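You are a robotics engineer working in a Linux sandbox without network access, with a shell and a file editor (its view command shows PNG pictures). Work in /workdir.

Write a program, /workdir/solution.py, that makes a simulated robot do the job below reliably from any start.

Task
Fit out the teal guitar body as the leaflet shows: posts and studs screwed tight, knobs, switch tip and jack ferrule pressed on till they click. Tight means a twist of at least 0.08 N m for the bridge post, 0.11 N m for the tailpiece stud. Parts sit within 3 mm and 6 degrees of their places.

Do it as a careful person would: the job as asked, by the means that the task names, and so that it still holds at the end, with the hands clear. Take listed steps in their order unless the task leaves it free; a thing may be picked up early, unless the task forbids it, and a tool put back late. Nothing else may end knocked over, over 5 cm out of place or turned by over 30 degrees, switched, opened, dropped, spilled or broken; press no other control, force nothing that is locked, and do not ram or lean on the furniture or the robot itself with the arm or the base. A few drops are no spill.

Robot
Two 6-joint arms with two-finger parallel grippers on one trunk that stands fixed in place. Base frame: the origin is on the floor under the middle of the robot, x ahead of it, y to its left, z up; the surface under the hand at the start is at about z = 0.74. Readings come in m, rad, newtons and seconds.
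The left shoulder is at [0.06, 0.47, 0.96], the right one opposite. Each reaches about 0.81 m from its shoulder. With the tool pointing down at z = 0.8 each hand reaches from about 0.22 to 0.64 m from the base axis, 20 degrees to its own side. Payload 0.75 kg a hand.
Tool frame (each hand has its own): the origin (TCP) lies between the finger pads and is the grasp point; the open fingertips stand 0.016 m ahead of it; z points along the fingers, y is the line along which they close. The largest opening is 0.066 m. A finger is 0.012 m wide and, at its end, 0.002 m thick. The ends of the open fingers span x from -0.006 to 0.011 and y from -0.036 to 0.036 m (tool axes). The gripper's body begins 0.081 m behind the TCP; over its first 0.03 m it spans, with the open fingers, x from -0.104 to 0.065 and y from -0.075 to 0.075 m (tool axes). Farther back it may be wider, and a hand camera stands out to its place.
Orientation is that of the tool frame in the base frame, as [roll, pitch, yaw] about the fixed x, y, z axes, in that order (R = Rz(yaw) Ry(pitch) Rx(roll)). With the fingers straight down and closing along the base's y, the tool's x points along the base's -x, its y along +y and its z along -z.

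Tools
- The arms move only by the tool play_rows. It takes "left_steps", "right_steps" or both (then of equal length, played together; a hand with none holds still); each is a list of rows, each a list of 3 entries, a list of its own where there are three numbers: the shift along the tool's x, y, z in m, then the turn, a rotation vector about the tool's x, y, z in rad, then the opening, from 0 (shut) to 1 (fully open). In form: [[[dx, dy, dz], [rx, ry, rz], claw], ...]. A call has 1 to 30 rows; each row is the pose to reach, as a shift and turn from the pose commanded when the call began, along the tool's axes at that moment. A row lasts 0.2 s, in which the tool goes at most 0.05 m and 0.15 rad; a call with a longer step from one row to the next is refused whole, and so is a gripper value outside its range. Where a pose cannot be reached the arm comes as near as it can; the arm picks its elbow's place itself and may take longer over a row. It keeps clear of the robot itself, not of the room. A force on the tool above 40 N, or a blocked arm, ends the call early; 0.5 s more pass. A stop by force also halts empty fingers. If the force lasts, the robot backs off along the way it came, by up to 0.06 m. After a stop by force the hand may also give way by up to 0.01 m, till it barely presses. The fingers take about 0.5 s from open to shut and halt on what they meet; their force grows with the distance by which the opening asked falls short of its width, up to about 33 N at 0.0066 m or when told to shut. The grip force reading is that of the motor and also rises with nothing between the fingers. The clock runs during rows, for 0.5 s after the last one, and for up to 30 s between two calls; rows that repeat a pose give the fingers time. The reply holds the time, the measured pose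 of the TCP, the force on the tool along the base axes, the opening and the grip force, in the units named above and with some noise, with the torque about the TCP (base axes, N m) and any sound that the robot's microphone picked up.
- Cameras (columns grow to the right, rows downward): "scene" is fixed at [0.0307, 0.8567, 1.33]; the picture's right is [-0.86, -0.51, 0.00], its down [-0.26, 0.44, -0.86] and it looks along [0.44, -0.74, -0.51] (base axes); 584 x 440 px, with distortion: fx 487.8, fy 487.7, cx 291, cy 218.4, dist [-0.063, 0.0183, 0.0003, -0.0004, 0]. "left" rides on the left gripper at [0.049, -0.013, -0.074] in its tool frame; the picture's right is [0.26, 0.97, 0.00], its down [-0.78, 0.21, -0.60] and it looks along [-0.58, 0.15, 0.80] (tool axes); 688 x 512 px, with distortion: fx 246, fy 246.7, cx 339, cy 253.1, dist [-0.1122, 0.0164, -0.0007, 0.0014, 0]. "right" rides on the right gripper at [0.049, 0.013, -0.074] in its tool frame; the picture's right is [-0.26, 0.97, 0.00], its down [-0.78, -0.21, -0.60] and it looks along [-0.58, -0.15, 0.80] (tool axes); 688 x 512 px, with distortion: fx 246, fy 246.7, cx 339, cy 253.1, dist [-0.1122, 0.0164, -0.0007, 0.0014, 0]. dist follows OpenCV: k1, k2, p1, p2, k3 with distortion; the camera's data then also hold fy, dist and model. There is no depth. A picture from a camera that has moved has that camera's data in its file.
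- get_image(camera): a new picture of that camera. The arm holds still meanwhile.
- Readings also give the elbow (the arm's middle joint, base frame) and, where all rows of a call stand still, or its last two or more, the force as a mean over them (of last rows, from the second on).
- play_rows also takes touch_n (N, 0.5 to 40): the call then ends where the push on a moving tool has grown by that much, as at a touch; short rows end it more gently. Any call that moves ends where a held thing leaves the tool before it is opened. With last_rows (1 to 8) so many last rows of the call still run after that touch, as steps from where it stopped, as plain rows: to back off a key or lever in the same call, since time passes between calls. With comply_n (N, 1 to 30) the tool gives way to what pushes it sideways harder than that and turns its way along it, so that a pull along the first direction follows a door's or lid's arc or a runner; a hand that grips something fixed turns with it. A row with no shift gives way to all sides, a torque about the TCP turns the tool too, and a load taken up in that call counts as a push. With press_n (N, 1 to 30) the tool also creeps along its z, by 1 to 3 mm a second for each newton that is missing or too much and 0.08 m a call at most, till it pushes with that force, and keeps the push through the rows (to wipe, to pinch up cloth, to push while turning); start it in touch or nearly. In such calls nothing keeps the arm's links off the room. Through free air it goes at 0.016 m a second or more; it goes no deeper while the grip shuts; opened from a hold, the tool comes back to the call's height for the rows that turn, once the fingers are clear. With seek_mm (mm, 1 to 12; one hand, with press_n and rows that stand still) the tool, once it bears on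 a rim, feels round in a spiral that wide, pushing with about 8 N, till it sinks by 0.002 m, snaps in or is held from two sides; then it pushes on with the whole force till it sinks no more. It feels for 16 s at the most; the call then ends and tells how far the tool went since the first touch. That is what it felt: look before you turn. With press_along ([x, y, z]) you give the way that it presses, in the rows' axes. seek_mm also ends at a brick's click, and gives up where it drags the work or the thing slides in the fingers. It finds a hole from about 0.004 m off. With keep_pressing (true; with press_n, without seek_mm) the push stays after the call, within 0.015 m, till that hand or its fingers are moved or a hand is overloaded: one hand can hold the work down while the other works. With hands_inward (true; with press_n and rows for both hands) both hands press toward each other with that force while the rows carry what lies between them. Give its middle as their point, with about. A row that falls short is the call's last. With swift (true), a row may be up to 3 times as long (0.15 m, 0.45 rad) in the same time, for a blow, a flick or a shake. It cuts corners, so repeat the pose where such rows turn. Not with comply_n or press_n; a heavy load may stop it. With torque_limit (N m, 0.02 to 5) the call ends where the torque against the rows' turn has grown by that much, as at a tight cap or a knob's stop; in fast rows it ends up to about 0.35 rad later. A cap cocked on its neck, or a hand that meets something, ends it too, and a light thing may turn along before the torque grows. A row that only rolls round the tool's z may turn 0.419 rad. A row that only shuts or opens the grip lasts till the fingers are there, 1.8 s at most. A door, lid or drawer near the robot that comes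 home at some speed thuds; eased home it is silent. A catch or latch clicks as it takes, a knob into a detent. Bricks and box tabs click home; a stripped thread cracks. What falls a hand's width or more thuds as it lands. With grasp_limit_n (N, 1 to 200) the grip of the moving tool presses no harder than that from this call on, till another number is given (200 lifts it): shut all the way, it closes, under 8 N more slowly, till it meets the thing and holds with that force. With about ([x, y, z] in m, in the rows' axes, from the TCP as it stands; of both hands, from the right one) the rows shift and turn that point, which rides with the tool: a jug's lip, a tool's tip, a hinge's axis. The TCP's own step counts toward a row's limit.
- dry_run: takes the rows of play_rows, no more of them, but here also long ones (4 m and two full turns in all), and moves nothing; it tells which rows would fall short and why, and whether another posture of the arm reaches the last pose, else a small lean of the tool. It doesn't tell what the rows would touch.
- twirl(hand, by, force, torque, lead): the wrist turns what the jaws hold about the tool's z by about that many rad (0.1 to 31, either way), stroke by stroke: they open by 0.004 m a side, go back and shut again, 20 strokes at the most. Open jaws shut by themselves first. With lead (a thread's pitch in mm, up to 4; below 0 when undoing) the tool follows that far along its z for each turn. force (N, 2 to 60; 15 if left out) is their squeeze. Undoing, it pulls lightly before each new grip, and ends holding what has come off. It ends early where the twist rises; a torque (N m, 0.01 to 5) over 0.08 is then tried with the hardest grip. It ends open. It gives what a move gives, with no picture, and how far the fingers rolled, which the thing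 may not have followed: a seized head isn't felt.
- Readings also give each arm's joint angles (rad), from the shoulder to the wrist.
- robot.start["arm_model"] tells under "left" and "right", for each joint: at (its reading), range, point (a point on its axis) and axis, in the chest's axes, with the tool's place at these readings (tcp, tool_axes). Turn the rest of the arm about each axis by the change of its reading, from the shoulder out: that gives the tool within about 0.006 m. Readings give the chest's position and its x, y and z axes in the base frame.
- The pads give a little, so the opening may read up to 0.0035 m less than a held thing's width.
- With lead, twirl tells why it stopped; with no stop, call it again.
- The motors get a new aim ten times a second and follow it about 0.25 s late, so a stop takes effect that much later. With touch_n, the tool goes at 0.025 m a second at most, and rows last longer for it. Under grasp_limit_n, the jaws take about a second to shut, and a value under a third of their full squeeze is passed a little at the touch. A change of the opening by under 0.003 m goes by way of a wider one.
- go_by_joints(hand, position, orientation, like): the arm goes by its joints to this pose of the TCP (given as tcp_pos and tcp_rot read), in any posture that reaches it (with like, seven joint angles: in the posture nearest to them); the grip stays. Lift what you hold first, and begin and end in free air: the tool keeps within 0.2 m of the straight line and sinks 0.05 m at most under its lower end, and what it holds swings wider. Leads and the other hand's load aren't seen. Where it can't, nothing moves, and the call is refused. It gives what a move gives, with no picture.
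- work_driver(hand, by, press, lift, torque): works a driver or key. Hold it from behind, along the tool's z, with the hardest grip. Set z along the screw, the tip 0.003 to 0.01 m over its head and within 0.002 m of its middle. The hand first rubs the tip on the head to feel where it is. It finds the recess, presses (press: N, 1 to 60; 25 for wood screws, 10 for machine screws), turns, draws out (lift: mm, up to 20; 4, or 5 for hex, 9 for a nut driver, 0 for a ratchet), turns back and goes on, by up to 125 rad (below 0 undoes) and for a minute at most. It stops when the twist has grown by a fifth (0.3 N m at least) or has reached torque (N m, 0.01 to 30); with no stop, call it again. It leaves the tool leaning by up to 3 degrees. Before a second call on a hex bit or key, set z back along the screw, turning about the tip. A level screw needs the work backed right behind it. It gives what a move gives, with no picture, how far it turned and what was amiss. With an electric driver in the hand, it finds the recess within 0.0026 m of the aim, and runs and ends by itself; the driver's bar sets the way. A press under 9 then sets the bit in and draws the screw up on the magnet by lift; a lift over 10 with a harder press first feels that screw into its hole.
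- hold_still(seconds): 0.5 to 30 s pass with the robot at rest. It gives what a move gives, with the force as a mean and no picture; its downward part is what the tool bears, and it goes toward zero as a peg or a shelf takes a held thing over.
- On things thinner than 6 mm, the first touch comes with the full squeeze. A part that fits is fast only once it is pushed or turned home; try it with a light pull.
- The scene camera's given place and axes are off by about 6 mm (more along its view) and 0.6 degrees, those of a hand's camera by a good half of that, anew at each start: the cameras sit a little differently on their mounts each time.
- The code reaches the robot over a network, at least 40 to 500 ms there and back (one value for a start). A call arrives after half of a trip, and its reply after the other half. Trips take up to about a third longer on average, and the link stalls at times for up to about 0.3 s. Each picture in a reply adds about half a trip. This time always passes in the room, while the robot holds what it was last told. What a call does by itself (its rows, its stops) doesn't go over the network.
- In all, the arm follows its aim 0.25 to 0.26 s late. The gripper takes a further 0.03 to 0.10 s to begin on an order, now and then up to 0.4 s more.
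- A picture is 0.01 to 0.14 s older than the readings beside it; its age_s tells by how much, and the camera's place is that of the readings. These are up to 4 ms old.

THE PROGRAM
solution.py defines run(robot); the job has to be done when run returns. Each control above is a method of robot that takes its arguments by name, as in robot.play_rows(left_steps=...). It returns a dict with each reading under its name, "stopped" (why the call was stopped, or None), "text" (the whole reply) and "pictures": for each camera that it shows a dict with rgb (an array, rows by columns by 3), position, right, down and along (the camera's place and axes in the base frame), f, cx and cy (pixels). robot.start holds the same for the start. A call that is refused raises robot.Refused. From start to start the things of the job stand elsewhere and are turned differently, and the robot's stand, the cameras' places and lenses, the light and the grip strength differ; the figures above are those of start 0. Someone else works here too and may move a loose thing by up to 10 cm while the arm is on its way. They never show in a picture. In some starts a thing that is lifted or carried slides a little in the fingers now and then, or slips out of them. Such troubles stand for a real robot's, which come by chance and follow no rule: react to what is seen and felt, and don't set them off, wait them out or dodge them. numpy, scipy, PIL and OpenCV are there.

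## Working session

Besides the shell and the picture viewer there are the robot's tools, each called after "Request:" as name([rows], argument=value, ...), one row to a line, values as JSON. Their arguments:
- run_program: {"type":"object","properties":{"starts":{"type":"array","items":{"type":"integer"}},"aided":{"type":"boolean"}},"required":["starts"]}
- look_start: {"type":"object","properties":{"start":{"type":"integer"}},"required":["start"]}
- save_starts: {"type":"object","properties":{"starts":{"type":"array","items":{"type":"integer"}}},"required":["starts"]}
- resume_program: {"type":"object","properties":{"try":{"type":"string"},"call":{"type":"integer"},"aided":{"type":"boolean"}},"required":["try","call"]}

Start 0 reads:
time: 0.0
left_tcp_pos: [0.3168, 0.1568, 1.033]
left_tcp_rot: [3.127, -0.011, 3.138]
left_contact_force: [0.4, 0.7, 0.1]
left_wrist_torque: [0.02, -0.04, 0.02]
left_finger_gap: 0.066
left_grip_force: 0.0
left_joint angles: [0.885, 0.168, 0.0, 1.449, 0.0, 1.543, 0.881]
left_elbow: [0.129, 0.3861, 1.2459]
right_tcp_pos: [0.3075, -0.1737, 1.0758]
right_tcp_rot: [-3.131, -0.007, -3.138]
right_contact_force: [-0.8, -0.4, -0.2]
right_wrist_torque: [0.02, 0.01, 0.0]
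right_finger_gap: 0.066
right_grip_force: 0.0
right_joint angles: [0.874, 0.101, 0.0, 1.393, 0.0, 1.662, 0.869]
right_elbow: [0.1169, -0.401, 1.252]
chest position: [0.0001, -0.0001, 0.9599]
chest axes: [[1.0, -0.0002, 0.0], [0.0002, 1.0, 0.0], [0.0, 0.0, 1.0]]
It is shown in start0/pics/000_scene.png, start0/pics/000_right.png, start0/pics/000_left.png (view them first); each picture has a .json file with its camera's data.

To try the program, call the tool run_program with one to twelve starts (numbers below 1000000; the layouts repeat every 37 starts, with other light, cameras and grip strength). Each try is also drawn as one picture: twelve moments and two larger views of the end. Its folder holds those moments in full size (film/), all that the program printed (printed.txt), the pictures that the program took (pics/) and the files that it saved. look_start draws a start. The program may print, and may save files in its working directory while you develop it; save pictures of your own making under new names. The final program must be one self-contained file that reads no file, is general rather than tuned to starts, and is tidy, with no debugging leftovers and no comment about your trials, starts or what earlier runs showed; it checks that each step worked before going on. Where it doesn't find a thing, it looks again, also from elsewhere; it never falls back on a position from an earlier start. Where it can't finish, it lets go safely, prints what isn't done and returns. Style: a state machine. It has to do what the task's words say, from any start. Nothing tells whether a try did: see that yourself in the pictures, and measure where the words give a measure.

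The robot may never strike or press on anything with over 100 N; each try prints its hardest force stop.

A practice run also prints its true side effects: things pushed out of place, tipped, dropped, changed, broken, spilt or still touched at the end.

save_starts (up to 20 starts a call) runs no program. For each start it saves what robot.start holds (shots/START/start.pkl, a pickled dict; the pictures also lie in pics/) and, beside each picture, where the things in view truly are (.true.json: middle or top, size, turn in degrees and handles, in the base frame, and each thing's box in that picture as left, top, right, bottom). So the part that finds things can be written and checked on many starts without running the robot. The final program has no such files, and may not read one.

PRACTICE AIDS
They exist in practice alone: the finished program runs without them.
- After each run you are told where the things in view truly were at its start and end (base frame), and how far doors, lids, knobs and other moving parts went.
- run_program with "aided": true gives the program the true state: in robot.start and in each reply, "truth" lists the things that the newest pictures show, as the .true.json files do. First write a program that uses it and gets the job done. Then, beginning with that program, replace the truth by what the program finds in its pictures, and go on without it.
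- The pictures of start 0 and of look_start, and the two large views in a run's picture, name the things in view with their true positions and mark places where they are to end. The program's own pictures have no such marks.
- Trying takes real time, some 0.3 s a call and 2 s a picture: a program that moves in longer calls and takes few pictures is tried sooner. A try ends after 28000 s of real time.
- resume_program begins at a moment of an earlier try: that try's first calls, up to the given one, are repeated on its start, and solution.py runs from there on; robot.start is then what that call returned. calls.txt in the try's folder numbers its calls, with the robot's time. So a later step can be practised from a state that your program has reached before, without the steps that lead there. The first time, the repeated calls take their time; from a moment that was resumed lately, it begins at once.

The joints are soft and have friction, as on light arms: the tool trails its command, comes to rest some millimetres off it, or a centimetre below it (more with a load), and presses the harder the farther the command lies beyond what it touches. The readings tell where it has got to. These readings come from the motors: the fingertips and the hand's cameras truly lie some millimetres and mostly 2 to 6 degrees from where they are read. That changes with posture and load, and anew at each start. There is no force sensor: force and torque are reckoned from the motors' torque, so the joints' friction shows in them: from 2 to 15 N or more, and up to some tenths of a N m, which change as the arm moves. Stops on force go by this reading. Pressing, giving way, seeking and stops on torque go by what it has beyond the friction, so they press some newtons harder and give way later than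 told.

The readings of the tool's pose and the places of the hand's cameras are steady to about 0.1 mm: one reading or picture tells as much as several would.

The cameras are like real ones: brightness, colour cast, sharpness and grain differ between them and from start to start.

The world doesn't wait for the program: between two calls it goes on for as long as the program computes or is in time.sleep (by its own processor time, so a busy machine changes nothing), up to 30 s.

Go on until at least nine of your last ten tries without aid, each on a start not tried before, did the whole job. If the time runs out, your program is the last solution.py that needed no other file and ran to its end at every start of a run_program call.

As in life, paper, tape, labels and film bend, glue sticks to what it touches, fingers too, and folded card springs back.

```bash
cd /workdir && ls -laR . | head -50 && cat start0/pics/*.json && nproc && free -g && python3 -c "import cv2,scipy,numpy;print(cv2.__version__,scipy.__version__,numpy.__version__)"
```

```text
.:
total 16
drwxr-xr-x  4 agent agent 4096 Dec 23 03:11 .
drwxr-xr-x 22 root  root  4096 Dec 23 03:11 ..
drwxr-xr-x  2 agent agent 4096 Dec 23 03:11 pics
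drwxr-xr-x  3 agent agent 4096 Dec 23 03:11 start0

./pics:
total 8
drwxr-xr-x 2 agent agent 4096 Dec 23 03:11 .
drwxr-xr-x 4 agent agent 4096 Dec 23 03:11 ..

./start0:
total 12
drwxr-xr-x 3 agent agent 4096 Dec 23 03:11 .
drwxr-xr-x 4 agent agent 4096 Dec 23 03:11 ..
drwxr-xr-x 2 agent agent 4096 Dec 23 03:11 pics

./start0/pics:
total 1368
drwxr-xr-x 2 agent agent   4096 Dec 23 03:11 .
drwxr-xr-x 3 agent agent   4096 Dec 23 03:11 ..
-rw-r--r-- 1 agent agent    276 Jan  1  1970 000_left.json
-rw-r--r-- 1 agent agent 437045 Jan  1  1970 000_left.png
-rw-r--r-- 1 agent agent    279 Jan  1  1970 000_right.json
-rw-r--r-- 1 agent agent 508429 Jan  1  1970 000_right.png
-rw-r--r-- 1 agent agent    275 Jan  1  1970 000_scene.json
-rw-r--r-- 1 agent agent 426722 Jan  1  1970 000_scene.png
{"position": [0.2684, 0.1435, 1.1069], "right": [-0.2541, 0.967, 0.0144], "down": [0.7817, 0.1967, 0.5917], "along": [0.5694, 0.1616, -0.8059], "f": 246.0, "cx": 339.0, "cy": 253.1, "fy": 246.7, "dist": [-0.1122, 0.0164, -0.0007, 0.0014, 0], "model": "radial", "age_s": 0.118}{"position": [0.2595, -0.1609, 1.1494], "right": [0.2517, 0.9678, -0.0129], "down": [0.7807, -0.1952, 0.5937], "along": [0.572, -0.1595, -0.8046], "f": 246.0, "cx": 339.0, "cy": 253.1, "fy": 246.7, "dist": [-0.1122, 0.0164, -0.0007, 0.0014, 0], "model": "radial", "age_s": 0.122}{"position": [0.0307, 0.8567, 1.33], "right": [-0.8615, -0.5077, 0.0], "down": [-0.2612, 0.4432, -0.8575], "along": [0.4354, -0.7388, -0.5144], "f": 487.8, "cx": 291.0, "cy": 218.4, "fy": 487.7, "dist": [-0.063, 0.0183, 0.0003, -0.0004, 0], "model": "radial", "age_s": 0.127}2
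               total        used        free      shared  buff/cache   available
Mem:               3           0           3           0           0           3
Swap:              0           0           0
4.12.0 1.16.1 2.3.5
```

View /workdir/start0/pics/000_scene.png

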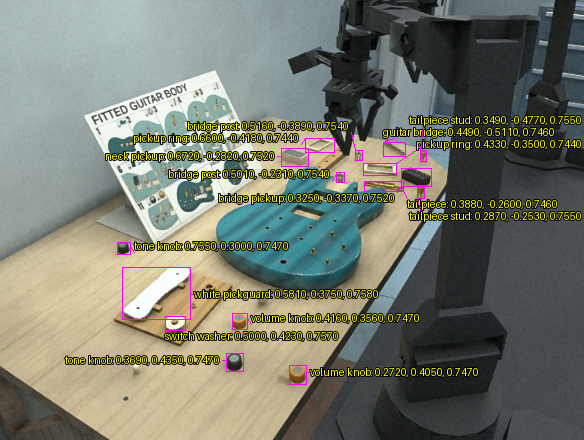

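View /workdir/start0/pics/000_right.png

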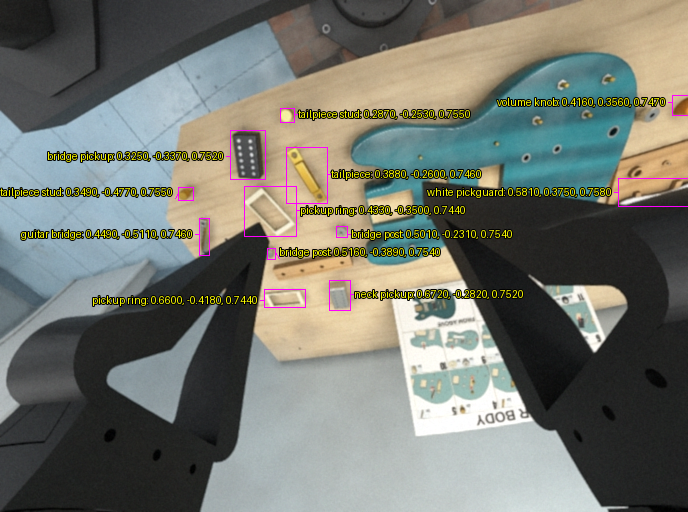

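View /workdir/start0/pics/000_left.png

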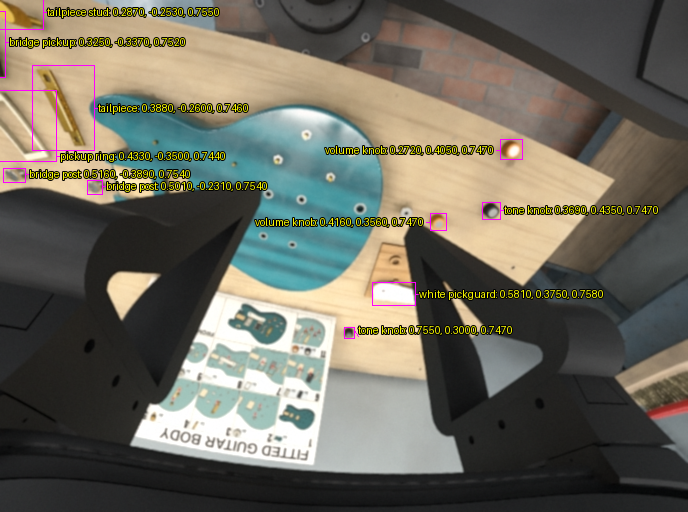

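Request:
save_starts(starts=[0,1,2,3,4,5,6,7,8,9,10,11])

```text
shots/0: start.pkl, pics/000_scene.true.json, pics/000_right.true.json, pics/000_left.true.json
shots/1: start.pkl, pics/000_scene.true.json, pics/000_right.true.json, pics/000_left.true.json
shots/2: start.pkl, pics/000_scene.true.json, pics/000_right.true.json, pics/000_left.true.json
shots/3: start.pkl, pics/000_scene.true.json, pics/000_right.true.json, pics/000_left.true.json
shots/4: start.pkl, pics/000_scene.true.json, pics/000_right.true.json, pics/000_left.true.json
shots/5: start.pkl, pics/000_scene.true.json, pics/000_right.true.json, pics/000_left.true.json
shots/6: start.pkl, pics/000_scene.true.json, pics/000_right.true.json, pics/000_left.true.json
shots/7: start.pkl, pics/000_scene.true.json, pics/000_right.true.json, pics/000_left.true.json
shots/8: start.pkl, pics/000_scene.true.json, pics/000_right.true.json, pics/000_left.true.json
shots/9: start.pkl, pics/000_scene.true.json, pics/000_right.true.json, pics/000_left.true.json
shots/10: start.pkl, pics/000_scene.true.json, pics/000_right.true.json, pics/000_left.true.json
shots/11: start.pkl, pics/000_scene.true.json, pics/000_right.true.json, pics/000_left.true.json
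```

Request:
look_start(start=1)

```text
time: 0.0
left_tcp_pos: [0.3365, 0.1063, 1.0329]
left_tcp_rot: [3.128, -0.011, 3.138]
left_contact_force: [0.7, 1.1, 0.9]
left_wrist_torque: [0.01, 0.03, 0.01]
left_finger_gap: 0.0659
left_grip_force: 0.1
left_joint angles: [0.922, 0.356, 0.0, 1.173, 0.0, 1.628, 0.916]
left_elbow: [0.1569, 0.3421, 1.22]
right_tcp_pos: [0.3773, -0.1781, 0.9859]
right_tcp_rot: [-3.131, -0.01, -3.138]
right_contact_force: [-0.2, 0.6, 0.1]
right_wrist_torque: [-0.03, 0.03, 0.01]
right_finger_gap: 0.0659
right_grip_force: 0.0
right_joint angles: [0.744, 0.272, 0.0, 1.457, 0.0, 1.428, 0.74]
right_elbow: [0.1621, -0.377, 1.2329]
chest position: [0.0002, -0.0001, 0.9599]
chest axes: [[1.0, 0.0, 0.0], [0.0, 1.0, 0.0], [0.0, 0.0, 1.0]]
pictures: runs/002_start1/pics/000_scene.png, runs/002_start1/pics/000_right.png, runs/002_start1/pics/000_left.png
```

```bash
cd /workdir && ls shots/0/pics; cat shots/0/pics/000_scene.true.json; echo; python3 -c "
import pickle
d=pickle.load(open('shots/0/start.pkl','rb'))
for k,v in d.items():
    if k=='pictures':
        for c,p in v.items(): print(c,{a:(b.shape if hasattr(b,'shape') and b.size>10 else b) for a,b in p.items()})
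    else: print(k,repr(v))
"
```

```text
000_left.json
000_left.png
000_left.true.json
000_right.json
000_right.png
000_right.true.json
000_scene.json
000_scene.png
000_scene.true.json
{"time_s": 0.0, "things": [{"name": "neck pickup", "centre": [0.672, -0.282, 0.752], "size": [0.038, 0.07, 0.025], "yaw": 85.0, "tilt": 0, "foot_top_z": [0.74, 0.765], "box": [281, 148, 308, 166]}, {"name": "pickup ring", "centre": [0.66, -0.418, 0.744], "size": [0.047, 0.09, 0.008], "yaw": -6.0, "tilt": 0, "foot_top_z": [0.74, 0.748], "box": [305, 138, 334, 152]}, {"name": "bridge pickup", "centre": [0.325, -0.337, 0.752], "size": [0.038, 0.07, 0.025], "yaw": 70.0, "tilt": 0, "foot_top_z": [0.74, 0.765], "box": [401, 168, 431, 186]}, {"name": "pickup ring", "centre": [0.433, -0.35, 0.744], "size": [0.047, 0.09, 0.008], "yaw": -70.0, "tilt": 0, "foot_top_z": [0.74, 0.748], "box": [363, 163, 396, 175]}, {"name": "guitar bridge", "centre": [0.449, -0.511, 0.746], "size": [0.014, 0.092, 0.013], "yaw": 57.0, "tilt": 0, "foot_top_z": [0.74, 0.753], "box": [383, 142, 405, 156]}, {"name": "tailpiece", "centre": [0.388, -0.26, 0.746], "size": [0.018, 0.102, 0.012], "yaw": 102.0, "tilt": 0, "foot_top_z": [0.74, 0.752], "box": [364, 181, 403, 191]}, {"name": "white pickguard", "centre": [0.581, 0.375, 0.758], "size": [0.154, 0.047, 0.003], "yaw": -84.0, "tilt": 0, "foot_top_z": [0.757, 0.76], "box": [122, 267, 190, 319]}, {"name": "switch washer", "centre": [0.5, 0.423, 0.757], "size": [0.033, 0.033, 0.002], "yaw": -84.0, "tilt": 0, "foot_top_z": [0.756, 0.758], "box": [165, 316, 185, 330]}, {"name": "bridge post", "centre": [0.501, -0.231, 0.754], "size": [0.02, 0.02, 0.029], "yaw": 132.0, "tilt": 0, "foot_top_z": [0.74, 0.769], "box": [336, 172, 344, 182]}, {"name": "tailpiece stud", "centre": [0.287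, -0.253, 0.755], "size": [0.017, 0.017, 0.031], "yaw": 60.0, "tilt": 0, "foot_top_z": [0.74, 0.771], "box": [417, 185, 424, 198]}, {"name": "bridge post", "centre": [0.516, -0.389, 0.754], "size": [0.02, 0.02, 0.029], "yaw": 56.0, "tilt": 0, "foot_top_z": [0.74, 0.769], "box": [355, 150, 362, 160]}, {"name": "tailpiece stud", "centre": [0.349, -0.477, 0.755], "size": [0.017, 0.017, 0.031], "yaw": 81.0, "tilt": 0, "foot_top_z": [0.74, 0.771], "box": [420, 150, 426, 161]}, {"name": "volume knob", "centre": [0.272, 0.405, 0.747], "size": [0.024, 0.024, 0.015], "yaw": -101.0, "tilt": 0, "foot_top_z": [0.74, 0.755], "box": [289, 365, 306, 384]}, {"name": "volume knob", "centre": [0.416, 0.356, 0.747], "size": [0.024, 0.024, 0.015], "yaw": -4.0, "tilt": 0, "foot_top_z": [0.74, 0.755], "box": [232, 313, 247, 329]}, {"name": "tone knob", "centre": [0.755, 0.3, 0.747], "size": [0.024, 0.024, 0.015], "yaw": 118.0, "tilt": 0, "foot_top_z": [0.74, 0.755], "box": [117, 242, 130, 254]}, {"name": "tone knob", "centre": [0.369, 0.435, 0.747], "size": [0.024, 0.024, 0.015], "yaw": -50.0, "tilt": 0, "foot_top_z": [0.74, 0.755], "box": [226, 353, 243, 371]}]}
stopped None
text 'time: 0.0\nleft_tcp_pos: [0.3168, 0.1568, 1.033]\nleft_tcp_rot: [3.127, -0.011, 3.138]\nleft_contact_force: [0.4, 0.7, 0.1]\nleft_wrist_torque: [0.02, -0.04, 0.02]\nleft_finger_gap: 0.066\nleft_grip_force: 0.0\nleft_joint angles: [0.885, 0.168, 0.0, 1.449, 0.0, 1.543, 0.881]\nleft_elbow: [0.129, 0.3861, 1.2459]\nright_tcp_pos: [0.3075, -0.1737, 1.0758]\nright_tcp_rot: [-3.131, -0.007, -3.138]\nright_contact_force: [-0.8, -0.4, -0.2]\nright_wrist_torque: [0.02, 0.01, 0.0]\nright_finger_gap: 0.066\nright_grip_force: 0.0\nright_joint angles: [0.874, 0.101, 0.0, 1.393, 0.0, 1.662, 0.869]\nright_elbow: [0.1169, -0.401,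 1.252]\nchest position: [0.0001, -0.0001, 0.9599]\nchest axes: [[1.0, -0.0002, 0.0], [0.0002, 1.0, 0.0], [0.0, 0.0, 1.0]]'
time 0.0
left_tcp_pos [0.3168, 0.1568, 1.033]
left_tcp_rot [3.127, -0.011, 3.138]
left_contact_force [0.4, 0.7, 0.1]
left_wrist_torque [0.02, -0.04, 0.02]
left_finger_gap 0.066
left_grip_force 0.0
left_joint angles [0.885, 0.168, 0.0, 1.449, 0.0, 1.543, 0.881]
left_elbow [0.129, 0.3861, 1.2459]
right_tcp_pos [0.3075, -0.1737, 1.0758]
right_tcp_rot [-3.131, -0.007, -3.138]
right_contact_force [-0.8, -0.4, -0.2]
right_wrist_torque [0.02, 0.01, 0.0]
right_finger_gap 0.066
right_grip_force 0.0
right_joint angles [0.874, 0.101, 0.0, 1.393, 0.0, 1.662, 0.869]
right_elbow [0.1169, -0.401, 1.252]
chest position [0.0001, -0.0001, 0.9599]
chest axes [[1.0, -0.0002, 0.0], [0.0002, 1.0, 0.0], [0.0, 0.0, 1.0]]
scene {'position': array([0.0307, 0.8567, 1.33  ]), 'right': array([-0.8615, -0.5077,  0.    ]), 'down': array([-0.2612,  0.4432, -0.8575]), 'along': array([ 0.4354, -0.7388, -0.5144]), 'f': 487.8, 'cx': 291.0, 'cy': 218.4, 'fy': 487.7, 'dist': array([-0.063 ,  0.0183,  0.0003, -0.0004,  0.    ]), 'model': 'radial', 'age_s': 0.127, 'rgb': (440, 584, 3)}
right {'position': array([ 0.2595, -0.1609,  1.1494]), 'right': array([ 0.2517,  0.9678, -0.0129]), 'down': array([ 0.7807, -0.1952,  0.5937]), 'along': array([ 0.572 , -0.1595, -0.8046]), 'f': 246.0, 'cx': 339.0, 'cy': 253.1, 'fy': 246.7, 'dist': array([-0.1122,  0.0164, -0.0007,  0.0014,  0.    ]), 'model': 'radial', 'age_s': 0.122, 'rgb': (512, 688, 3)}
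left {'position': array([0.2684, 0.1435, 1.1069]), 'right': array([-0.2541,  0.967 ,  0.0144]), 'down': array([0.7817, 0.1967, 0.5917]), 'along': array([ 0.5694,  0.1616, -0.8059]), 'f': 246.0, 'cx': 339.0, 'cy': 253.1, 'fy': 246.7, 'dist': array([-0.1122,  0.0164, -0.0007,  0.0014,  0.    ]), 'model': 'radial', 'age_s': 0.118, 'rgb': (512, 688, 3)}
arm_model {'left': {'at': [0.88418, 0.1672, 0.0, 1.44827, -0.00017, 1.54357, 0.88069], 'range': [[-3.05433, 3.05433], [-1.81514, 1.22173], [0.0, 0.0], [0.03491, 3.10669], [-3.05433, 3.05433], [-1.8326, 2.19911], [-3.05433, 3.05433]], 'point': [[0.06, 0.47, -0.048], [0.06, 0.47, 0.0], [0.06, 0.47, 0.0], [0.1289, 0.386, 0.2859], [0.2555, 0.2314, 0.277], [0.3189, 0.1542, 0.2725], [0.3177, 0.1556, 0.1678]], 'axis': [[0.0, 0.0, -1.0], [0.7734, 0.6339, 0.0], [0.0, 0.0, 0.0], [0.7734, 0.6339, 0.0], [-0.6333, 0.7726, 0.0447], [0.7734, 0.6339, 0.0002], [0.0109, -0.0136, 0.9998]], 'slides': [False, False, False, False, False, False, False], 'tcp': [0.3168, 0.1569, 0.0728], 'tool_axes': [[-0.9999, 0.0027, 0.0101], [0.0028, 0.9999, 0.0136], [-0.0101, 0.0136, -0.9999]]}, 'right': {'at': [0.87476, 0.10123, 0.0, 1.39242, -0.00017, 1.6612, 0.87005], 'range': [[-3.05433, 3.05433], [-1.81514, 1.22173], [0.0, 0.0], [0.03491, 3.10669], [-3.05433, 3.05433], [-1.8326, 2.19911], [-3.05433, 3.05433]], 'point': [[0.06, -0.47, -0.0481], [0.06, -0.47, 0.0], [0.06, -0.47, 0.0], [0.1174, -0.4013, 0.2924], [0.2453, -0.2482, 0.3078], [0.3092, -0.1717, 0.3155], [0.3084, -0.1728, 0.2108]], 'axis': [[0.0, 0.0, 1.0], [-0.7674, 0.6412, 0.0], [0.0, 0.0, 0.0], [-0.7674, 0.6412, 0.0], [0.6393, 0.7651, 0.0769], [-0.7674, 0.6412, -0.0002], [-0.0085, -0.0104, -0.9999]], 'slides': [False, False, False, False, False, False, False], 'tcp': [0.3076, -0.1738, 0.1158], 'tool_axes':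 [[-1.0, -0.0039, 0.0077], [-0.0039, 0.9999, -0.0104], [-0.0077, -0.0104, -0.9999]]}}
```

View /workdir/runs/002_start1/pics/000_scene.png

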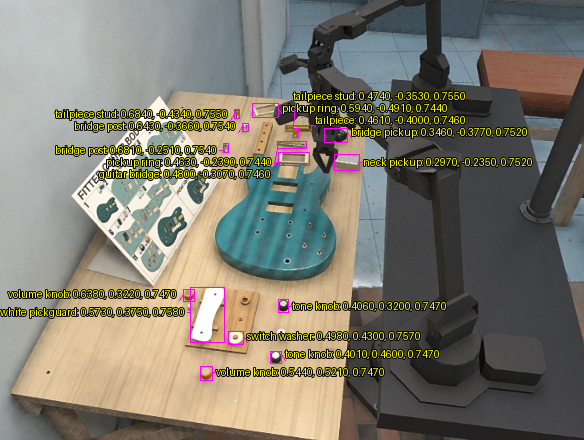

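```bash
cd /workdir && python3 -c "
import json,glob,pickle
import numpy as np
for s in range(12):
    T={}
    for f in glob.glob(f'shots/{s}/pics/*.true.json'):
        j=json.load(open(f))
        for k in j:
            if k not in('time_s','things'): print(k,j[k])
        for t in j['things']:
            T[(t['name'],tuple(t.get('centre',t.get('top',[]))))]=t
    d=pickle.load(open(f'shots/{s}/start.pkl','rb'))
    print('START',s,d['pictures']['scene']['position'],d['pictures']['scene']['f'],d['pictures']['scene']['rgb'].shape,d['pictures']['left']['f'],d['pictures']['left']['rgb'].shape,d['chest position'])
    for k in sorted(T):
        t=T[k]; print('   ',{a:b for a,b in t.items() if a not in('box','size','tilt')})
" | head -230
python3 -c "
import cv2,numpy as np
ims=[cv2.resize(cv2.imread(f'/workdir/shots/{s}/pics/000_scene.png'),(584,440)) for s in range(12)]
cv2.imwrite('/tmp/a.png',np.vstack([np.hstack(ims[i*3:i*3+3]) for i in range(4)]))
"
```

```text
START 0 [0.0307 0.8567 1.33  ] 487.8 (440, 584, 3) 246.0 (512, 688, 3) [0.0001, -0.0001, 0.9599]
    {'name': 'bridge pickup', 'centre': [0.325, -0.337, 0.752], 'yaw': 70.0, 'foot_top_z': [0.74, 0.765]}
    {'name': 'bridge post', 'centre': [0.501, -0.231, 0.754], 'yaw': 132.0, 'foot_top_z': [0.74, 0.769]}
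    {'name': 'bridge post', 'centre': [0.516, -0.389, 0.754], 'yaw': 56.0, 'foot_top_z': [0.74, 0.769]}
    {'name': 'guitar bridge', 'centre': [0.449, -0.511, 0.746], 'yaw': 57.0, 'foot_top_z': [0.74, 0.753]}
    {'name': 'neck pickup', 'centre': [0.672, -0.282, 0.752], 'yaw': 85.0, 'foot_top_z': [0.74, 0.765]}
    {'name': 'pickup ring', 'centre': [0.433, -0.35, 0.744], 'yaw': -70.0, 'foot_top_z': [0.74, 0.748]}
    {'name': 'pickup ring', 'centre': [0.66, -0.418, 0.744], 'yaw': -6.0, 'foot_top_z': [0.74, 0.748]}
    {'name': 'switch washer', 'centre': [0.5, 0.423, 0.757], 'yaw': -84.0, 'foot_top_z': [0.756, 0.758]}
    {'name': 'tailpiece', 'centre': [0.388, -0.26, 0.746], 'yaw': 102.0, 'foot_top_z': [0.74, 0.752]}
    {'name': 'tailpiece stud', 'centre': [0.287, -0.253, 0.755], 'yaw': 60.0, 'foot_top_z': [0.74, 0.771]}
    {'name': 'tailpiece stud', 'centre': [0.349, -0.477, 0.755], 'yaw': 81.0, 'foot_top_z': [0.74, 0.771]}
    {'name': 'tone knob', 'centre': [0.369, 0.435, 0.747], 'yaw': -50.0, 'foot_top_z': [0.74, 0.755]}
    {'name': 'tone knob', 'centre': [0.755, 0.3, 0.747], 'yaw': 118.0, 'foot_top_z': [0.74, 0.755]}
    {'name': 'volume knob', 'centre': [0.272, 0.405, 0.747], 'yaw': -101.0, 'foot_top_z': [0.74, 0.755]}
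    {'name': 'volume knob', 'centre': [0.416, 0.356, 0.747], 'yaw': -4.0, 'foot_top_z': [0.74, 0.755]}
    {'name': 'white pickguard', 'centre': [0.581, 0.375, 0.758], 'yaw': -84.0, 'foot_top_z': [0.757, 0.76]}
START 1 [0.269  1.0988 1.8162] 556.1 (440, 584, 3) 246.0 (512, 688, 3) [0.0002, -0.0001, 0.9599]
    {'name': 'bridge pickup', 'centre': [0.346, -0.377, 0.752], 'yaw': -130.0, 'foot_top_z': [0.74, 0.765]}
    {'name': 'bridge post', 'centre': [0.643, -0.366, 0.754], 'yaw': -3.0, 'foot_top_z': [0.74, 0.769]}
    {'name': 'bridge post', 'centre': [0.681, -0.251, 0.754], 'yaw': -51.0, 'foot_top_z': [0.74, 0.769]}
    {'name': 'guitar bridge', 'centre': [0.48, -0.307, 0.746], 'yaw': 89.0, 'foot_top_z': [0.74, 0.753]}
    {'name': 'neck pickup', 'centre': [0.297, -0.235, 0.752], 'yaw': 84.0, 'foot_top_z': [0.74, 0.765]}
    {'name': 'pickup ring', 'centre': [0.463, -0.239, 0.744], 'yaw': 95.0, 'foot_top_z': [0.74, 0.748]}
    {'name': 'pickup ring', 'centre': [0.594, -0.491, 0.744], 'yaw': 118.0, 'foot_top_z': [0.74, 0.748]}
    {'name': 'switch washer', 'centre': [0.498, 0.43, 0.757], 'yaw': -90.0, 'foot_top_z': [0.756, 0.758]}
    {'name': 'tailpiece', 'centre': [0.461, -0.4, 0.746], 'yaw': -84.0, 'foot_top_z': [0.74, 0.752]}
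    {'name': 'tailpiece stud', 'centre': [0.474, -0.353, 0.755], 'yaw': -178.0, 'foot_top_z': [0.74, 0.771]}
    {'name': 'tailpiece stud', 'centre': [0.684, -0.434, 0.755], 'yaw': 138.0, 'foot_top_z': [0.74, 0.771]}
    {'name': 'tone knob', 'centre': [0.401, 0.46, 0.747], 'yaw': 130.0, 'foot_top_z': [0.74, 0.755]}
    {'name': 'tone knob', 'centre': [0.406, 0.32, 0.747], 'yaw': -138.0, 'foot_top_z': [0.74, 0.755]}
    {'name': 'volume knob', 'centre': [0.544, 0.521, 0.747], 'yaw': 54.0, 'foot_top_z': [0.74, 0.755]}
    {'name': 'volume knob', 'centre': [0.638, 0.322, 0.747], 'yaw': -92.0, 'foot_top_z': [0.74, 0.755]}
    {'name': 'white pickguard', 'centre': [0.573, 0.375, 0.758], 'yaw': -90.0, 'foot_top_z': [0.757, 0.76]}
START 2 [ 0.086  -0.4617  1.7435] 492.6 (440, 584, 3) 246.0 (512, 688, 3) [-0.0001, 0.0, 0.96]
    {'name': 'bridge pickup', 'centre': [0.318, -0.186, 0.752], 'yaw': 123.0, 'foot_top_z': [0.74, 0.765]}
    {'name': 'bridge post', 'centre': [0.449, -0.378, 0.754], 'yaw': -89.0, 'foot_top_z': [0.74, 0.769]}
    {'name': 'bridge post', 'centre': [0.629, -0.263, 0.754], 'yaw': -65.0, 'foot_top_z': [0.74, 0.769]}
    {'name': 'guitar bridge', 'centre': [0.356, -0.299, 0.746], 'yaw': -157.0, 'foot_top_z': [0.74, 0.753]}
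    {'name': 'neck pickup', 'centre': [0.491, -0.147, 0.752], 'yaw': -87.0, 'foot_top_z': [0.74, 0.765]}
    {'name': 'pickup ring', 'centre': [0.583, -0.377, 0.744], 'yaw': -161.0, 'foot_top_z': [0.74, 0.748]}
    {'name': 'pickup ring', 'centre': [0.676, -0.304, 0.744], 'yaw': 160.0, 'foot_top_z': [0.74, 0.748]}
    {'name': 'switch tip', 'centre': [0.631, 0.432, 0.749], 'yaw': -73.0, 'foot_top_z': [0.74, 0.758]}
    {'name': 'switch washer', 'centre': [0.465, 0.522, 0.757], 'yaw': -81.0, 'foot_top_z': [0.756, 0.758]}
    {'name': 'tailpiece', 'centre': [0.453, -0.271, 0.746], 'yaw': 45.0, 'foot_top_z': [0.74, 0.752]}
    {'name': 'tailpiece stud', 'centre': [0.409, -0.385, 0.755], 'yaw': 148.0, 'foot_top_z': [0.74, 0.771]}
    {'name': 'tailpiece stud', 'centre': [0.515, -0.238, 0.749], 'yaw': -179.0, 'foot_top_z': [0.737, 0.76]}
    {'name': 'tone knob', 'centre': [0.4, 0.535, 0.747], 'yaw': 106.0, 'foot_top_z': [0.74, 0.755]}
    {'name': 'volume knob', 'centre': [0.292, 0.376, 0.747], 'yaw': -10.0, 'foot_top_z': [0.74, 0.755]}
    {'name': 'volume knob', 'centre': [0.388, 0.44, 0.747], 'yaw': 10.0, 'foot_top_z': [0.74, 0.755]}
    {'name': 'white pickguard', 'centre': [0.549, 0.48, 0.758], 'yaw': -81.0, 'foot_top_z': [0.757, 0.76]}
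START 3 [ 0.0356 -0.5827  1.6891] 432.0 (440, 584, 3) 246.0 (512, 688, 3) [-0.0002, 0.0001, 0.96]
    {'name': 'bridge pickup', 'centre': [0.379, -0.526, 0.752], 'yaw': 79.0, 'foot_top_z': [0.74, 0.765]}
    {'name': 'bridge post', 'centre': [0.521, -0.288, 0.754], 'yaw': 129.0, 'foot_top_z': [0.74, 0.769]}
    {'name': 'bridge post', 'centre': [0.637, -0.331, 0.754], 'yaw': -84.0, 'foot_top_z': [0.74, 0.769]}
    {'name': 'guitar bridge', 'centre': [0.347, -0.436, 0.746], 'yaw': 55.0, 'foot_top_z': [0.74, 0.753]}
    {'name': 'neck pickup', 'centre': [0.365, -0.327, 0.752], 'yaw': 101.0, 'foot_top_z': [0.74, 0.765]}
    {'name': 'pickup ring', 'centre': [0.476, -0.389, 0.744], 'yaw': 104.0, 'foot_top_z': [0.74, 0.748]}
    {'name': 'pickup ring', 'centre': [0.681, -0.279, 0.744], 'yaw': 86.0, 'foot_top_z': [0.74, 0.748]}
    {'name': 'switch washer', 'centre': [0.499, 0.36, 0.757], 'yaw': -89.0, 'foot_top_z': [0.756, 0.758]}
    {'name': 'tailpiece', 'centre': [0.522, -0.51, 0.746], 'yaw': -141.0, 'foot_top_z': [0.74, 0.752]}
    {'name': 'tailpiece stud', 'centre': [0.449, -0.303, 0.755], 'yaw': -88.0, 'foot_top_z': [0.74, 0.771]}
    {'name': 'tailpiece stud', 'centre': [0.73, -0.455, 0.755], 'yaw': -171.0, 'foot_top_z': [0.74, 0.771]}
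    {'name': 'tone knob', 'centre': [0.374, 0.346, 0.747], 'yaw': -26.0, 'foot_top_z': [0.74, 0.755]}
    {'name': 'tone knob', 'centre': [0.406, 0.293, 0.747], 'yaw': 172.0, 'foot_top_z': [0.74, 0.755]}
    {'name': 'volume knob', 'centre': [0.313, 0.229, 0.747], 'yaw': 102.0, 'foot_top_z': [0.74, 0.755]}
    {'name': 'volume knob', 'centre': [0.361, 0.295, 0.747], 'yaw': 141.0, 'foot_top_z': [0.74, 0.755]}
    {'name': 'white pickguard', 'centre': [0.576, 0.306, 0.758], 'yaw': -89.0, 'foot_top_z': [0.757, 0.76]}
START 4 [ 0.0778 -0.701   2.058 ] 556.1 (440, 584, 3) 246.0 (512, 688, 3) [-0.0001, 0.0, 0.9599]
    {'name': 'bridge pickup', 'centre': [0.326, -0.396, 0.752], 'yaw': -4.0, 'foot_top_z': [0.74, 0.765]}
    {'name': 'bridge post', 'centre': [0.282, -0.276, 0.754], 'yaw': 26.0, 'foot_top_z': [0.74, 0.769]}
    {'name': 'bridge post', 'centre': [0.284, -0.222, 0.754], 'yaw': -4.0, 'foot_top_z': [0.74, 0.769]}
    {'name': 'guitar bridge', 'centre': [0.444, -0.424, 0.746], 'yaw': -40.0, 'foot_top_z': [0.74, 0.753]}
    {'name': 'neck pickup', 'centre': [0.344, -0.262, 0.752], 'yaw': 166.0, 'foot_top_z': [0.74, 0.765]}
    {'name': 'pickup ring', 'centre': [0.46, -0.321, 0.744], 'yaw': -179.0, 'foot_top_z': [0.74, 0.748]}
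    {'name': 'pickup ring', 'centre': [0.72, -0.303, 0.744], 'yaw': -125.0, 'foot_top_z': [0.74, 0.748]}
    {'name': 'switch washer', 'centre': [0.494, 0.401, 0.757], 'yaw': -91.0, 'foot_top_z': [0.756, 0.758]}
    {'name': 'tailpiece', 'centre': [0.658, -0.432, 0.746], 'yaw': -90.0, 'foot_top_z': [0.74, 0.752]}
    {'name': 'tailpiece stud', 'centre': [0.512, -0.379, 0.755], 'yaw': -120.0, 'foot_top_z': [0.74, 0.771]}
    {'name': 'tailpiece stud', 'centre': [0.521, -0.247, 0.755], 'yaw': 97.0, 'foot_top_z': [0.74, 0.771]}
    {'name': 'tone knob', 'centre': [0.276, 0.437, 0.747], 'yaw': 140.0, 'foot_top_z': [0.74, 0.755]}
    {'name': 'tone knob', 'centre': [0.524, 0.518, 0.747], 'yaw': 56.0, 'foot_top_z': [0.74, 0.755]}
    {'name': 'volume knob', 'centre': [0.311, 0.296, 0.747], 'yaw': -23.0, 'foot_top_z': [0.74, 0.755]}
    {'name': 'volume knob', 'centre': [0.35, 0.517, 0.747], 'yaw': -33.0, 'foot_top_z': [0.74, 0.755]}
    {'name': 'white pickguard', 'centre': [0.568, 0.344, 0.758], 'yaw': -91.0, 'foot_top_z': [0.757, 0.76]}
START 5 [0.0709 1.0144 1.2086] 502.7 (440, 584, 3) 246.0 (512, 688, 3) [0.0001, -0.0001, 0.9602]
    {'name': 'bridge pickup', 'centre': [0.723, -0.279, 0.752], 'yaw': 140.0, 'foot_top_z': [0.74, 0.765]}
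    {'name': 'bridge post', 'centre': [0.286, -0.339, 0.754], 'yaw': 117.0, 'foot_top_z': [0.74, 0.769]}
    {'name': 'bridge post', 'centre': [0.467, -0.301, 0.754], 'yaw': -109.0, 'foot_top_z': [0.74, 0.769]}
    {'name': 'guitar bridge', 'centre': [0.342, -0.297, 0.746], 'yaw': -12.0, 'foot_top_z': [0.74, 0.753]}
    {'name': 'neck pickup', 'centre': [0.337, -0.193, 0.752], 'yaw': -91.0, 'foot_top_z': [0.74, 0.765]}
    {'name': 'pickup ring', 'centre': [0.449, -0.194, 0.744], 'yaw': 93.0, 'foot_top_z': [0.74, 0.748]}
    {'name': 'pickup ring', 'centre': [0.578, -0.443, 0.744], 'yaw': -137.0, 'foot_top_z': [0.74, 0.748]}
    {'name': 'switch washer', 'centre': [0.515, 0.488, 0.757], 'yaw': -91.0, 'foot_top_z': [0.756, 0.758]}
    {'name': 'tailpiece', 'centre': [0.325, -0.401, 0.746], 'yaw': 65.0, 'foot_top_z': [0.74, 0.752]}
    {'name': 'tailpiece stud', 'centre': [0.392, -0.311, 0.755], 'yaw': 44.0, 'foot_top_z': [0.74, 0.771]}
    {'name': 'tailpiece stud', 'centre': [0.492, -0.237, 0.755], 'yaw': 17.0, 'foot_top_z': [0.74, 0.771]}
    {'name': 'tone knob', 'centre': [0.409, 0.565, 0.747], 'yaw': -150.0, 'foot_top_z': [0.74, 0.755]}
    {'name': 'tone knob', 'centre': [0.433, 0.517, 0.747], 'yaw': -12.0, 'foot_top_z': [0.74, 0.755]}
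    {'name': 'volume knob', 'centre': [0.267, 0.166, 0.747], 'yaw': -99.0, 'foot_top_z': [0.74, 0.755]}
    {'name': 'volume knob', 'centre': [0.298, 0.401, 0.747], 'yaw': -133.0, 'foot_top_z': [0.74, 0.755]}
    {'name': 'white pickguard', 'centre': [0.589, 0.431, 0.758], 'yaw': -91.0, 'foot_top_z': [0.757, 0.76]}
START 6 [-0.2206  0.8697  1.8454] 556.1 (440, 584, 3) 246.0 (512, 688, 3) [-0.0, -0.0001, 0.9602]
    {'name': 'bridge pickup', 'centre': [0.339, -0.374, 0.752], 'yaw': -106.0, 'foot_top_z': [0.74, 0.765]}
    {'name': 'bridge post', 'centre': [0.336, -0.45, 0.754], 'yaw': 177.0, 'foot_top_z': [0.74, 0.769]}
    {'name': 'bridge post', 'centre': [0.652, -0.249, 0.75], 'yaw': -84.0, 'foot_top_z': [0.731, 0.768]}
    {'name': 'guitar bridge', 'centre': [0.426, -0.436, 0.746], 'yaw': 12.0, 'foot_top_z': [0.74, 0.753]}
    {'name': 'neck pickup', 'centre': [0.325, -0.259, 0.752], 'yaw': -62.0, 'foot_top_z': [0.74, 0.765]}
    {'name': 'pickup ring', 'centre': [0.456, -0.275, 0.744], 'yaw': -115.0, 'foot_top_z': [0.74, 0.748]}
    {'name': 'pickup ring', 'centre': [0.516, -0.469, 0.744], 'yaw': 9.0, 'foot_top_z': [0.74, 0.748]}
    {'name': 'switch tip', 'centre': [0.387, 0.406, 0.749], 'yaw': -71.0, 'foot_top_z': [0.74, 0.758]}
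    {'name': 'switch washer', 'centre': [0.493, 0.409, 0.757], 'yaw': -90.0, 'foot_top_z': [0.756, 0.758]}
    {'name': 'tailpiece', 'centre': [0.719, -0.456, 0.746], 'yaw': -63.0, 'foot_top_z': [0.74, 0.752]}
    {'name': 'tailpiece stud', 'centre': [0.453, -0.351, 0.755], 'yaw': -60.0, 'foot_top_z': [0.74, 0.771]}
    {'name': 'tone knob', 'centre': [0.416, 0.502, 0.747], 'yaw': -53.0, 'foot_top_z': [0.74, 0.755]}
    {'name': 'tone knob', 'centre': [0.676, 0.427, 0.747], 'yaw': -3.0, 'foot_top_z': [0.74, 0.755]}
    {'name': 'volume knob', 'centre': [0.406, 0.305, 0.747], 'yaw': 120.0, 'foot_top_z': [0.74, 0.755]}
    {'name': 'volume knob', 'centre': [0.514, 0.482, 0.747], 'yaw': 2.0, 'foot_top_z': [0.74, 0.755]}
    {'name': 'white pickguard', 'centre': [0.569, 0.353, 0.758], 'yaw': -90.0, 'foot_top_z': [0.757, 0.76]}
START 7 [0.0914 0.6223 1.713 ] 388.3 (440, 584, 3) 246.0 (512, 688, 3) [-0.0001, 0.0001, 0.96]
    {'name': 'bridge pickup', 'centre': [0.33, -0.312, 0.752], 'yaw': -73.0, 'foot_top_z': [0.74, 0.765]}
    {'name': 'bridge post', 'centre': [0.44, -0.491, 0.754], 'yaw': 89.0, 'foot_top_z': [0.74, 0.769]}
    {'name': 'bridge post', 'centre': [0.601, -0.493, 0.754], 'yaw': 99.0, 'foot_top_z': [0.74, 0.769]}
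    {'name': 'guitar bridge', 'centre': [0.509, -0.383, 0.746], 'yaw': -160.0, 'foot_top_z': [0.74, 0.753]}
    {'name': 'neck pickup', 'centre': [0.352, -0.235, 0.752], 'yaw': 92.0, 'foot_top_z': [0.74, 0.765]}
    {'name': 'pickup ring', 'centre': [0.454, -0.265, 0.744], 'yaw': 117.0, 'foot_top_z': [0.74, 0.748]}
    {'name': 'pickup ring', 'centre': [0.743, -0.279, 0.744], 'yaw': 24.0, 'foot_top_z': [0.74, 0.748]}
    {'name': 'switch washer', 'centre': [0.498, 0.43, 0.757], 'yaw': -90.0, 'foot_top_z': [0.756, 0.758]}
    {'name': 'tailpiece', 'centre': [0.362, -0.408, 0.746], 'yaw': -29.0, 'foot_top_z': [0.74, 0.752]}
    {'name': 'tailpiece stud', 'centre': [0.412, -0.356, 0.755], 'yaw': 86.0, 'foot_top_z': [0.74, 0.771]}
    {'name': 'tailpiece stud', 'centre': [0.629, -0.332, 0.755], 'yaw': 136.0, 'foot_top_z': [0.74, 0.771]}
    {'name': 'tone knob', 'centre': [0.31, 0.399, 0.747], 'yaw': 131.0, 'foot_top_z': [0.74, 0.755]}
    {'name': 'tone knob', 'centre': [0.739, 0.309, 0.747], 'yaw': -170.0, 'foot_top_z': [0.74, 0.755]}
    {'name': 'volume knob', 'centre': [0.379, 0.35, 0.747], 'yaw': -125.0, 'foot_top_z': [0.74, 0.755]}
    {'name': 'volume knob', 'centre': [0.51, 0.556, 0.747], 'yaw': 12.0, 'foot_top_z': [0.74, 0.755]}
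    {'name': 'white pickguard', 'centre': [0.573, 0.374, 0.758], 'yaw': -90.0, 'foot_top_z': [0.757, 0.76]}
START 8 [-0.2854  0.9056  1.6901] 556.1 (440, 584, 3) 246.0 (512, 688, 3) [0.0, -0.0002, 0.96]
    {'name': 'bridge pickup', 'centre': [0.346, -0.373, 0.752], 'yaw': 40.0, 'foot_top_z': [0.74, 0.765]}
    {'name': 'bridge post', 'centre': [0.449, -0.445, 0.754], 'yaw': 1.0, 'foot_top_z': [0.74, 0.769]}
    {'name': 'bridge post', 'centre': [0.513, -0.404, 0.754], 'yaw': 34.0, 'foot_top_z': [0.74, 0.769]}
    {'name': 'guitar bridge', 'centre': [0.344, -0.443, 0.746], 'yaw': -83.0, 'foot_top_z': [0.74, 0.753]}
    {'name': 'neck pickup', 'centre': [0.32, -0.287, 0.752], 'yaw': 83.0, 'foot_top_z': [0.74, 0.765]}
    {'name': 'pickup ring', 'centre': [0.364, -0.53, 0.744], 'yaw': -120.0, 'foot_top_z': [0.74, 0.748]}
    {'name': 'pickup ring', 'centre': [0.478, -0.294, 0.744], 'yaw': -79.0, 'foot_top_z': [0.74, 0.748]}
    {'name': 'switch washer', 'centre': [0.498, 0.38, 0.757], 'yaw': -90.0, 'foot_top_z': [0.756, 0.758]}
    {'name': 'tailpiece', 'centre': [0.625, -0.539, 0.746], 'yaw': -37.0, 'foot_top_z': [0.74, 0.752]}
    {'name': 'tailpiece stud', 'centre': [0.339, -0.522, 0.757], 'yaw': 105.0, 'foot_top_z': [0.738, 0.777]}
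    {'name': 'tailpiece stud', 'centre': [0.518, -0.508, 0.755], 'yaw': 180.0, 'foot_top_z': [0.74, 0.771]}
    {'name': 'tone knob', 'centre': [0.316, 0.393, 0.747], 'yaw': 114.0, 'foot_top_z': [0.74, 0.755]}
    {'name': 'tone knob', 'centre': [0.544, 0.457, 0.747], 'yaw': -20.0, 'foot_top_z': [0.74, 0.755]}
    {'name': 'volume knob', 'centre': [0.398, 0.297, 0.747], 'yaw': 52.0, 'foot_top_z': [0.74, 0.755]}
    {'name': 'volume knob', 'centre': [0.418, 0.359, 0.747], 'yaw': -102.0, 'foot_top_z': [0.74, 0.755]}
    {'name': 'white pickguard', 'centre': [0.573, 0.325, 0.758], 'yaw': -90.0, 'foot_top_z': [0.757, 0.76]}
START 9 [0.0905 0.8797 1.4533] 452.3 (440, 584, 3) 246.0 (512, 688, 3) [-0.0, 0.0, 0.96]
    {'name': 'bridge pickup', 'centre': [0.699, -0.231, 0.752], 'yaw': 100.0, 'foot_top_z': [0.74, 0.765]}
    {'name': 'bridge post', 'centre': [0.457, -0.297, 0.754], 'yaw': 100.0, 'foot_top_z': [0.74, 0.769]}
    {'name': 'bridge post', 'centre': [0.623, -0.22, 0.754], 'yaw': 44.0, 'foot_top_z': [0.74, 0.769]}
    {'name': 'guitar bridge', 'centre': [0.302, -0.252, 0.746], 'yaw': 110.0, 'foot_top_z': [0.74, 0.753]}
    {'name': 'neck pickup', 'centre': [0.35, -0.449, 0.752], 'yaw': -1.0, 'foot_top_z': [0.74, 0.765]}
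    {'name': 'pickup ring', 'centre': [0.291, -0.345, 0.744], 'yaw': -21.0, 'foot_top_z': [0.74, 0.748]}
    {'name': 'pickup ring', 'centre': [0.441, -0.467, 0.744], 'yaw': -40.0, 'foot_top_z': [0.74, 0.748]}
    {'name': 'switch washer', 'centre': [0.478, 0.45, 0.757], 'yaw': -92.0, 'foot_top_z': [0.756, 0.758]}
    {'name': 'tailpiece', 'centre': [0.667, -0.354, 0.746], 'yaw': -126.0, 'foot_top_z': [0.74, 0.752]}
    {'name': 'tailpiece stud', 'centre': [0.417, -0.368, 0.755], 'yaw': -142.0, 'foot_top_z': [0.74, 0.771]}
    {'name': 'tailpiece stud', 'centre': [0.453, -0.229, 0.755], 'yaw': -20.0, 'foot_top_z': [0.74, 0.771]}
    {'name': 'tone knob', 'centre': [0.297, 0.287, 0.747], 'yaw': -112.0, 'foot_top_z': [0.74, 0.755]}
    {'name': 'tone knob', 'centre': [0.344, 0.297, 0.747], 'yaw': 112.0, 'foot_top_z': [0.74, 0.755]}
    {'name': 'volume knob', 'centre': [0.294, 0.479, 0.747], 'yaw': 14.0, 'foot_top_z': [0.74, 0.755]}
    {'name': 'volume knob', 'centre': [0.405, 0.288, 0.747], 'yaw': -178.0, 'foot_top_z': [0.74, 0.755]}
    {'name': 'white pickguard', 'centre': [0.552, 0.392, 0.758], 'yaw': -92.0, 'foot_top_z': [0.757, 0.76]}
START 10 [-0.0196  0.5209  1.6172] 436.8 (440, 584, 3) 246.0 (512, 688, 3) [-0.0001, -0.0, 0.9599]
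    {'name': 'bridge pickup', 'centre': [0.702, -0.38, 0.752], 'yaw': -173.0, 'foot_top_z': [0.74, 0.765]}
    {'name': 'bridge post', 'centre': [0.342, -0.332, 0.754], 'yaw': 78.0, 'foot_top_z': [0.74, 0.769]}
    {'name': 'bridge post', 'centre': [0.356, -0.374, 0.754], 'yaw': -132.0, 'foot_top_z': [0.74, 0.769]}
    {'name': 'guitar bridge', 'centre': [0.417, -0.471, 0.746], 'yaw': 148.0, 'foot_top_z': [0.74, 0.753]}
    {'name': 'neck pickup', 'centre': [0.443, -0.263, 0.752], 'yaw': -84.0, 'foot_top_z': [0.74, 0.765]}
    {'name': 'pickup ring', 'centre': [0.444, -0.366, 0.744], 'yaw': -110.0, 'foot_top_z': [0.74, 0.748]}
    {'name': 'pickup ring', 'centre': [0.705, -0.275, 0.744], 'yaw': 175.0, 'foot_top_z': [0.74, 0.748]}
    {'name': 'switch washer', 'centre': [0.484, 0.4, 0.757], 'yaw': -88.0, 'foot_top_z': [0.756, 0.758]}
    {'name': 'tailpiece', 'centre': [0.535, -0.464, 0.746], 'yaw': -109.0, 'foot_top_z': [0.74, 0.752]}
    {'name': 'tailpiece stud', 'centre': [0.334, -0.238, 0.755], 'yaw': -63.0, 'foot_top_z': [0.74, 0.771]}
    {'name': 'tailpiece stud', 'centre': [0.519, -0.278, 0.755], 'yaw': 154.0, 'foot_top_z': [0.74, 0.771]}
    {'name': 'tone knob', 'centre': [0.657, 0.348, 0.747], 'yaw': -125.0, 'foot_top_z': [0.74, 0.755]}
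    {'name': 'tone knob', 'centre': [0.712, 0.281, 0.747], 'yaw': -21.0, 'foot_top_z': [0.74, 0.755]}
    {'name': 'volume knob', 'centre': [0.262, 0.072, 0.747], 'yaw': -131.0, 'foot_top_z': [0.74, 0.755]}
    {'name': 'volume knob', 'centre': [0.407, 0.356, 0.747], 'yaw': -74.0, 'foot_top_z': [0.74, 0.755]}
    {'name': 'white pickguard', 'centre': [0.562, 0.348, 0.758], 'yaw': -88.0, 'foot_top_z': [0.757, 0.76]}
START 11 [-0.0395  0.8019  2.0099] 525.0 (440, 584, 3) 246.0 (512, 688, 3) [0.0001, -0.0, 0.9599]
    {'name': 'bridge pickup', 'centre': [0.57, -0.451, 0.752], 'yaw': -73.0, 'foot_top_z': [0.74, 0.765]}
    {'name': 'bridge post', 'centre': [0.498, -0.175, 0.754], 'yaw': 174.0, 'foot_top_z': [0.74, 0.769]}
    {'name': 'bridge post', 'centre': [0.511, -0.391, 0.754], 'yaw': -141.0, 'foot_top_z': [0.74, 0.769]}
    {'name': 'guitar bridge', 'centre': [0.364, -0.214, 0.746], 'yaw': -71.0, 'foot_top_z': [0.74, 0.753]}
    {'name': 'neck pickup', 'centre': [0.35, -0.4, 0.752], 'yaw': -163.0, 'foot_top_z': [0.74, 0.765]}
    {'name': 'pickup ring', 'centre': [0.456, -0.306, 0.744], 'yaw': 112.0, 'foot_top_z': [0.74, 0.748]}
    {'name': 'pickup ring', 'centre': [0.472, -0.202, 0.744], 'yaw': -96.0, 'foot_top_z': [0.74, 0.748]}
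    {'name': 'switch washer', 'centre': [0.566, 0.506, 0.757], 'yaw': -97.0, 'foot_top_z': [0.756, 0.758]}
    {'name': 'tailpiece', 'centre': [0.669, -0.399, 0.746], 'yaw': -17.0, 'foot_top_z': [0.74, 0.752]}
    {'name': 'tailpiece stud', 'centre': [0.278, -0.325, 0.755], 'yaw': -10.0, 'foot_top_z': [0.74, 0.771]}
    {'name': 'tailpiece stud', 'centre': [0.443, -0.229, 0.755], 'yaw': -49.0, 'foot_top_z': [0.74, 0.771]}
    {'name': 'tone knob', 'centre': [0.456, 0.56, 0.747], 'yaw': 105.0, 'foot_top_z': [0.74, 0.755]}
    {'name': 'tone knob', 'centre': [0.689, 0.286, 0.747], 'yaw': 42.0, 'foot_top_z': [0.74, 0.755]}
    {'name': 'volume knob', 'centre': [0.364, 0.429, 0.747], 'yaw': 73.0, 'foot_top_z': [0.74, 0.755]}
    {'name': 'volume knob', 'centre': [0.419, 0.428, 0.747], 'yaw': -139.0, 'foot_top_z': [0.74, 0.755]}
    {'name': 'white pickguard', 'centre': [0.634, 0.442, 0.758], 'yaw': -97.0, 'foot_top_z': [0.757, 0.76]}
```

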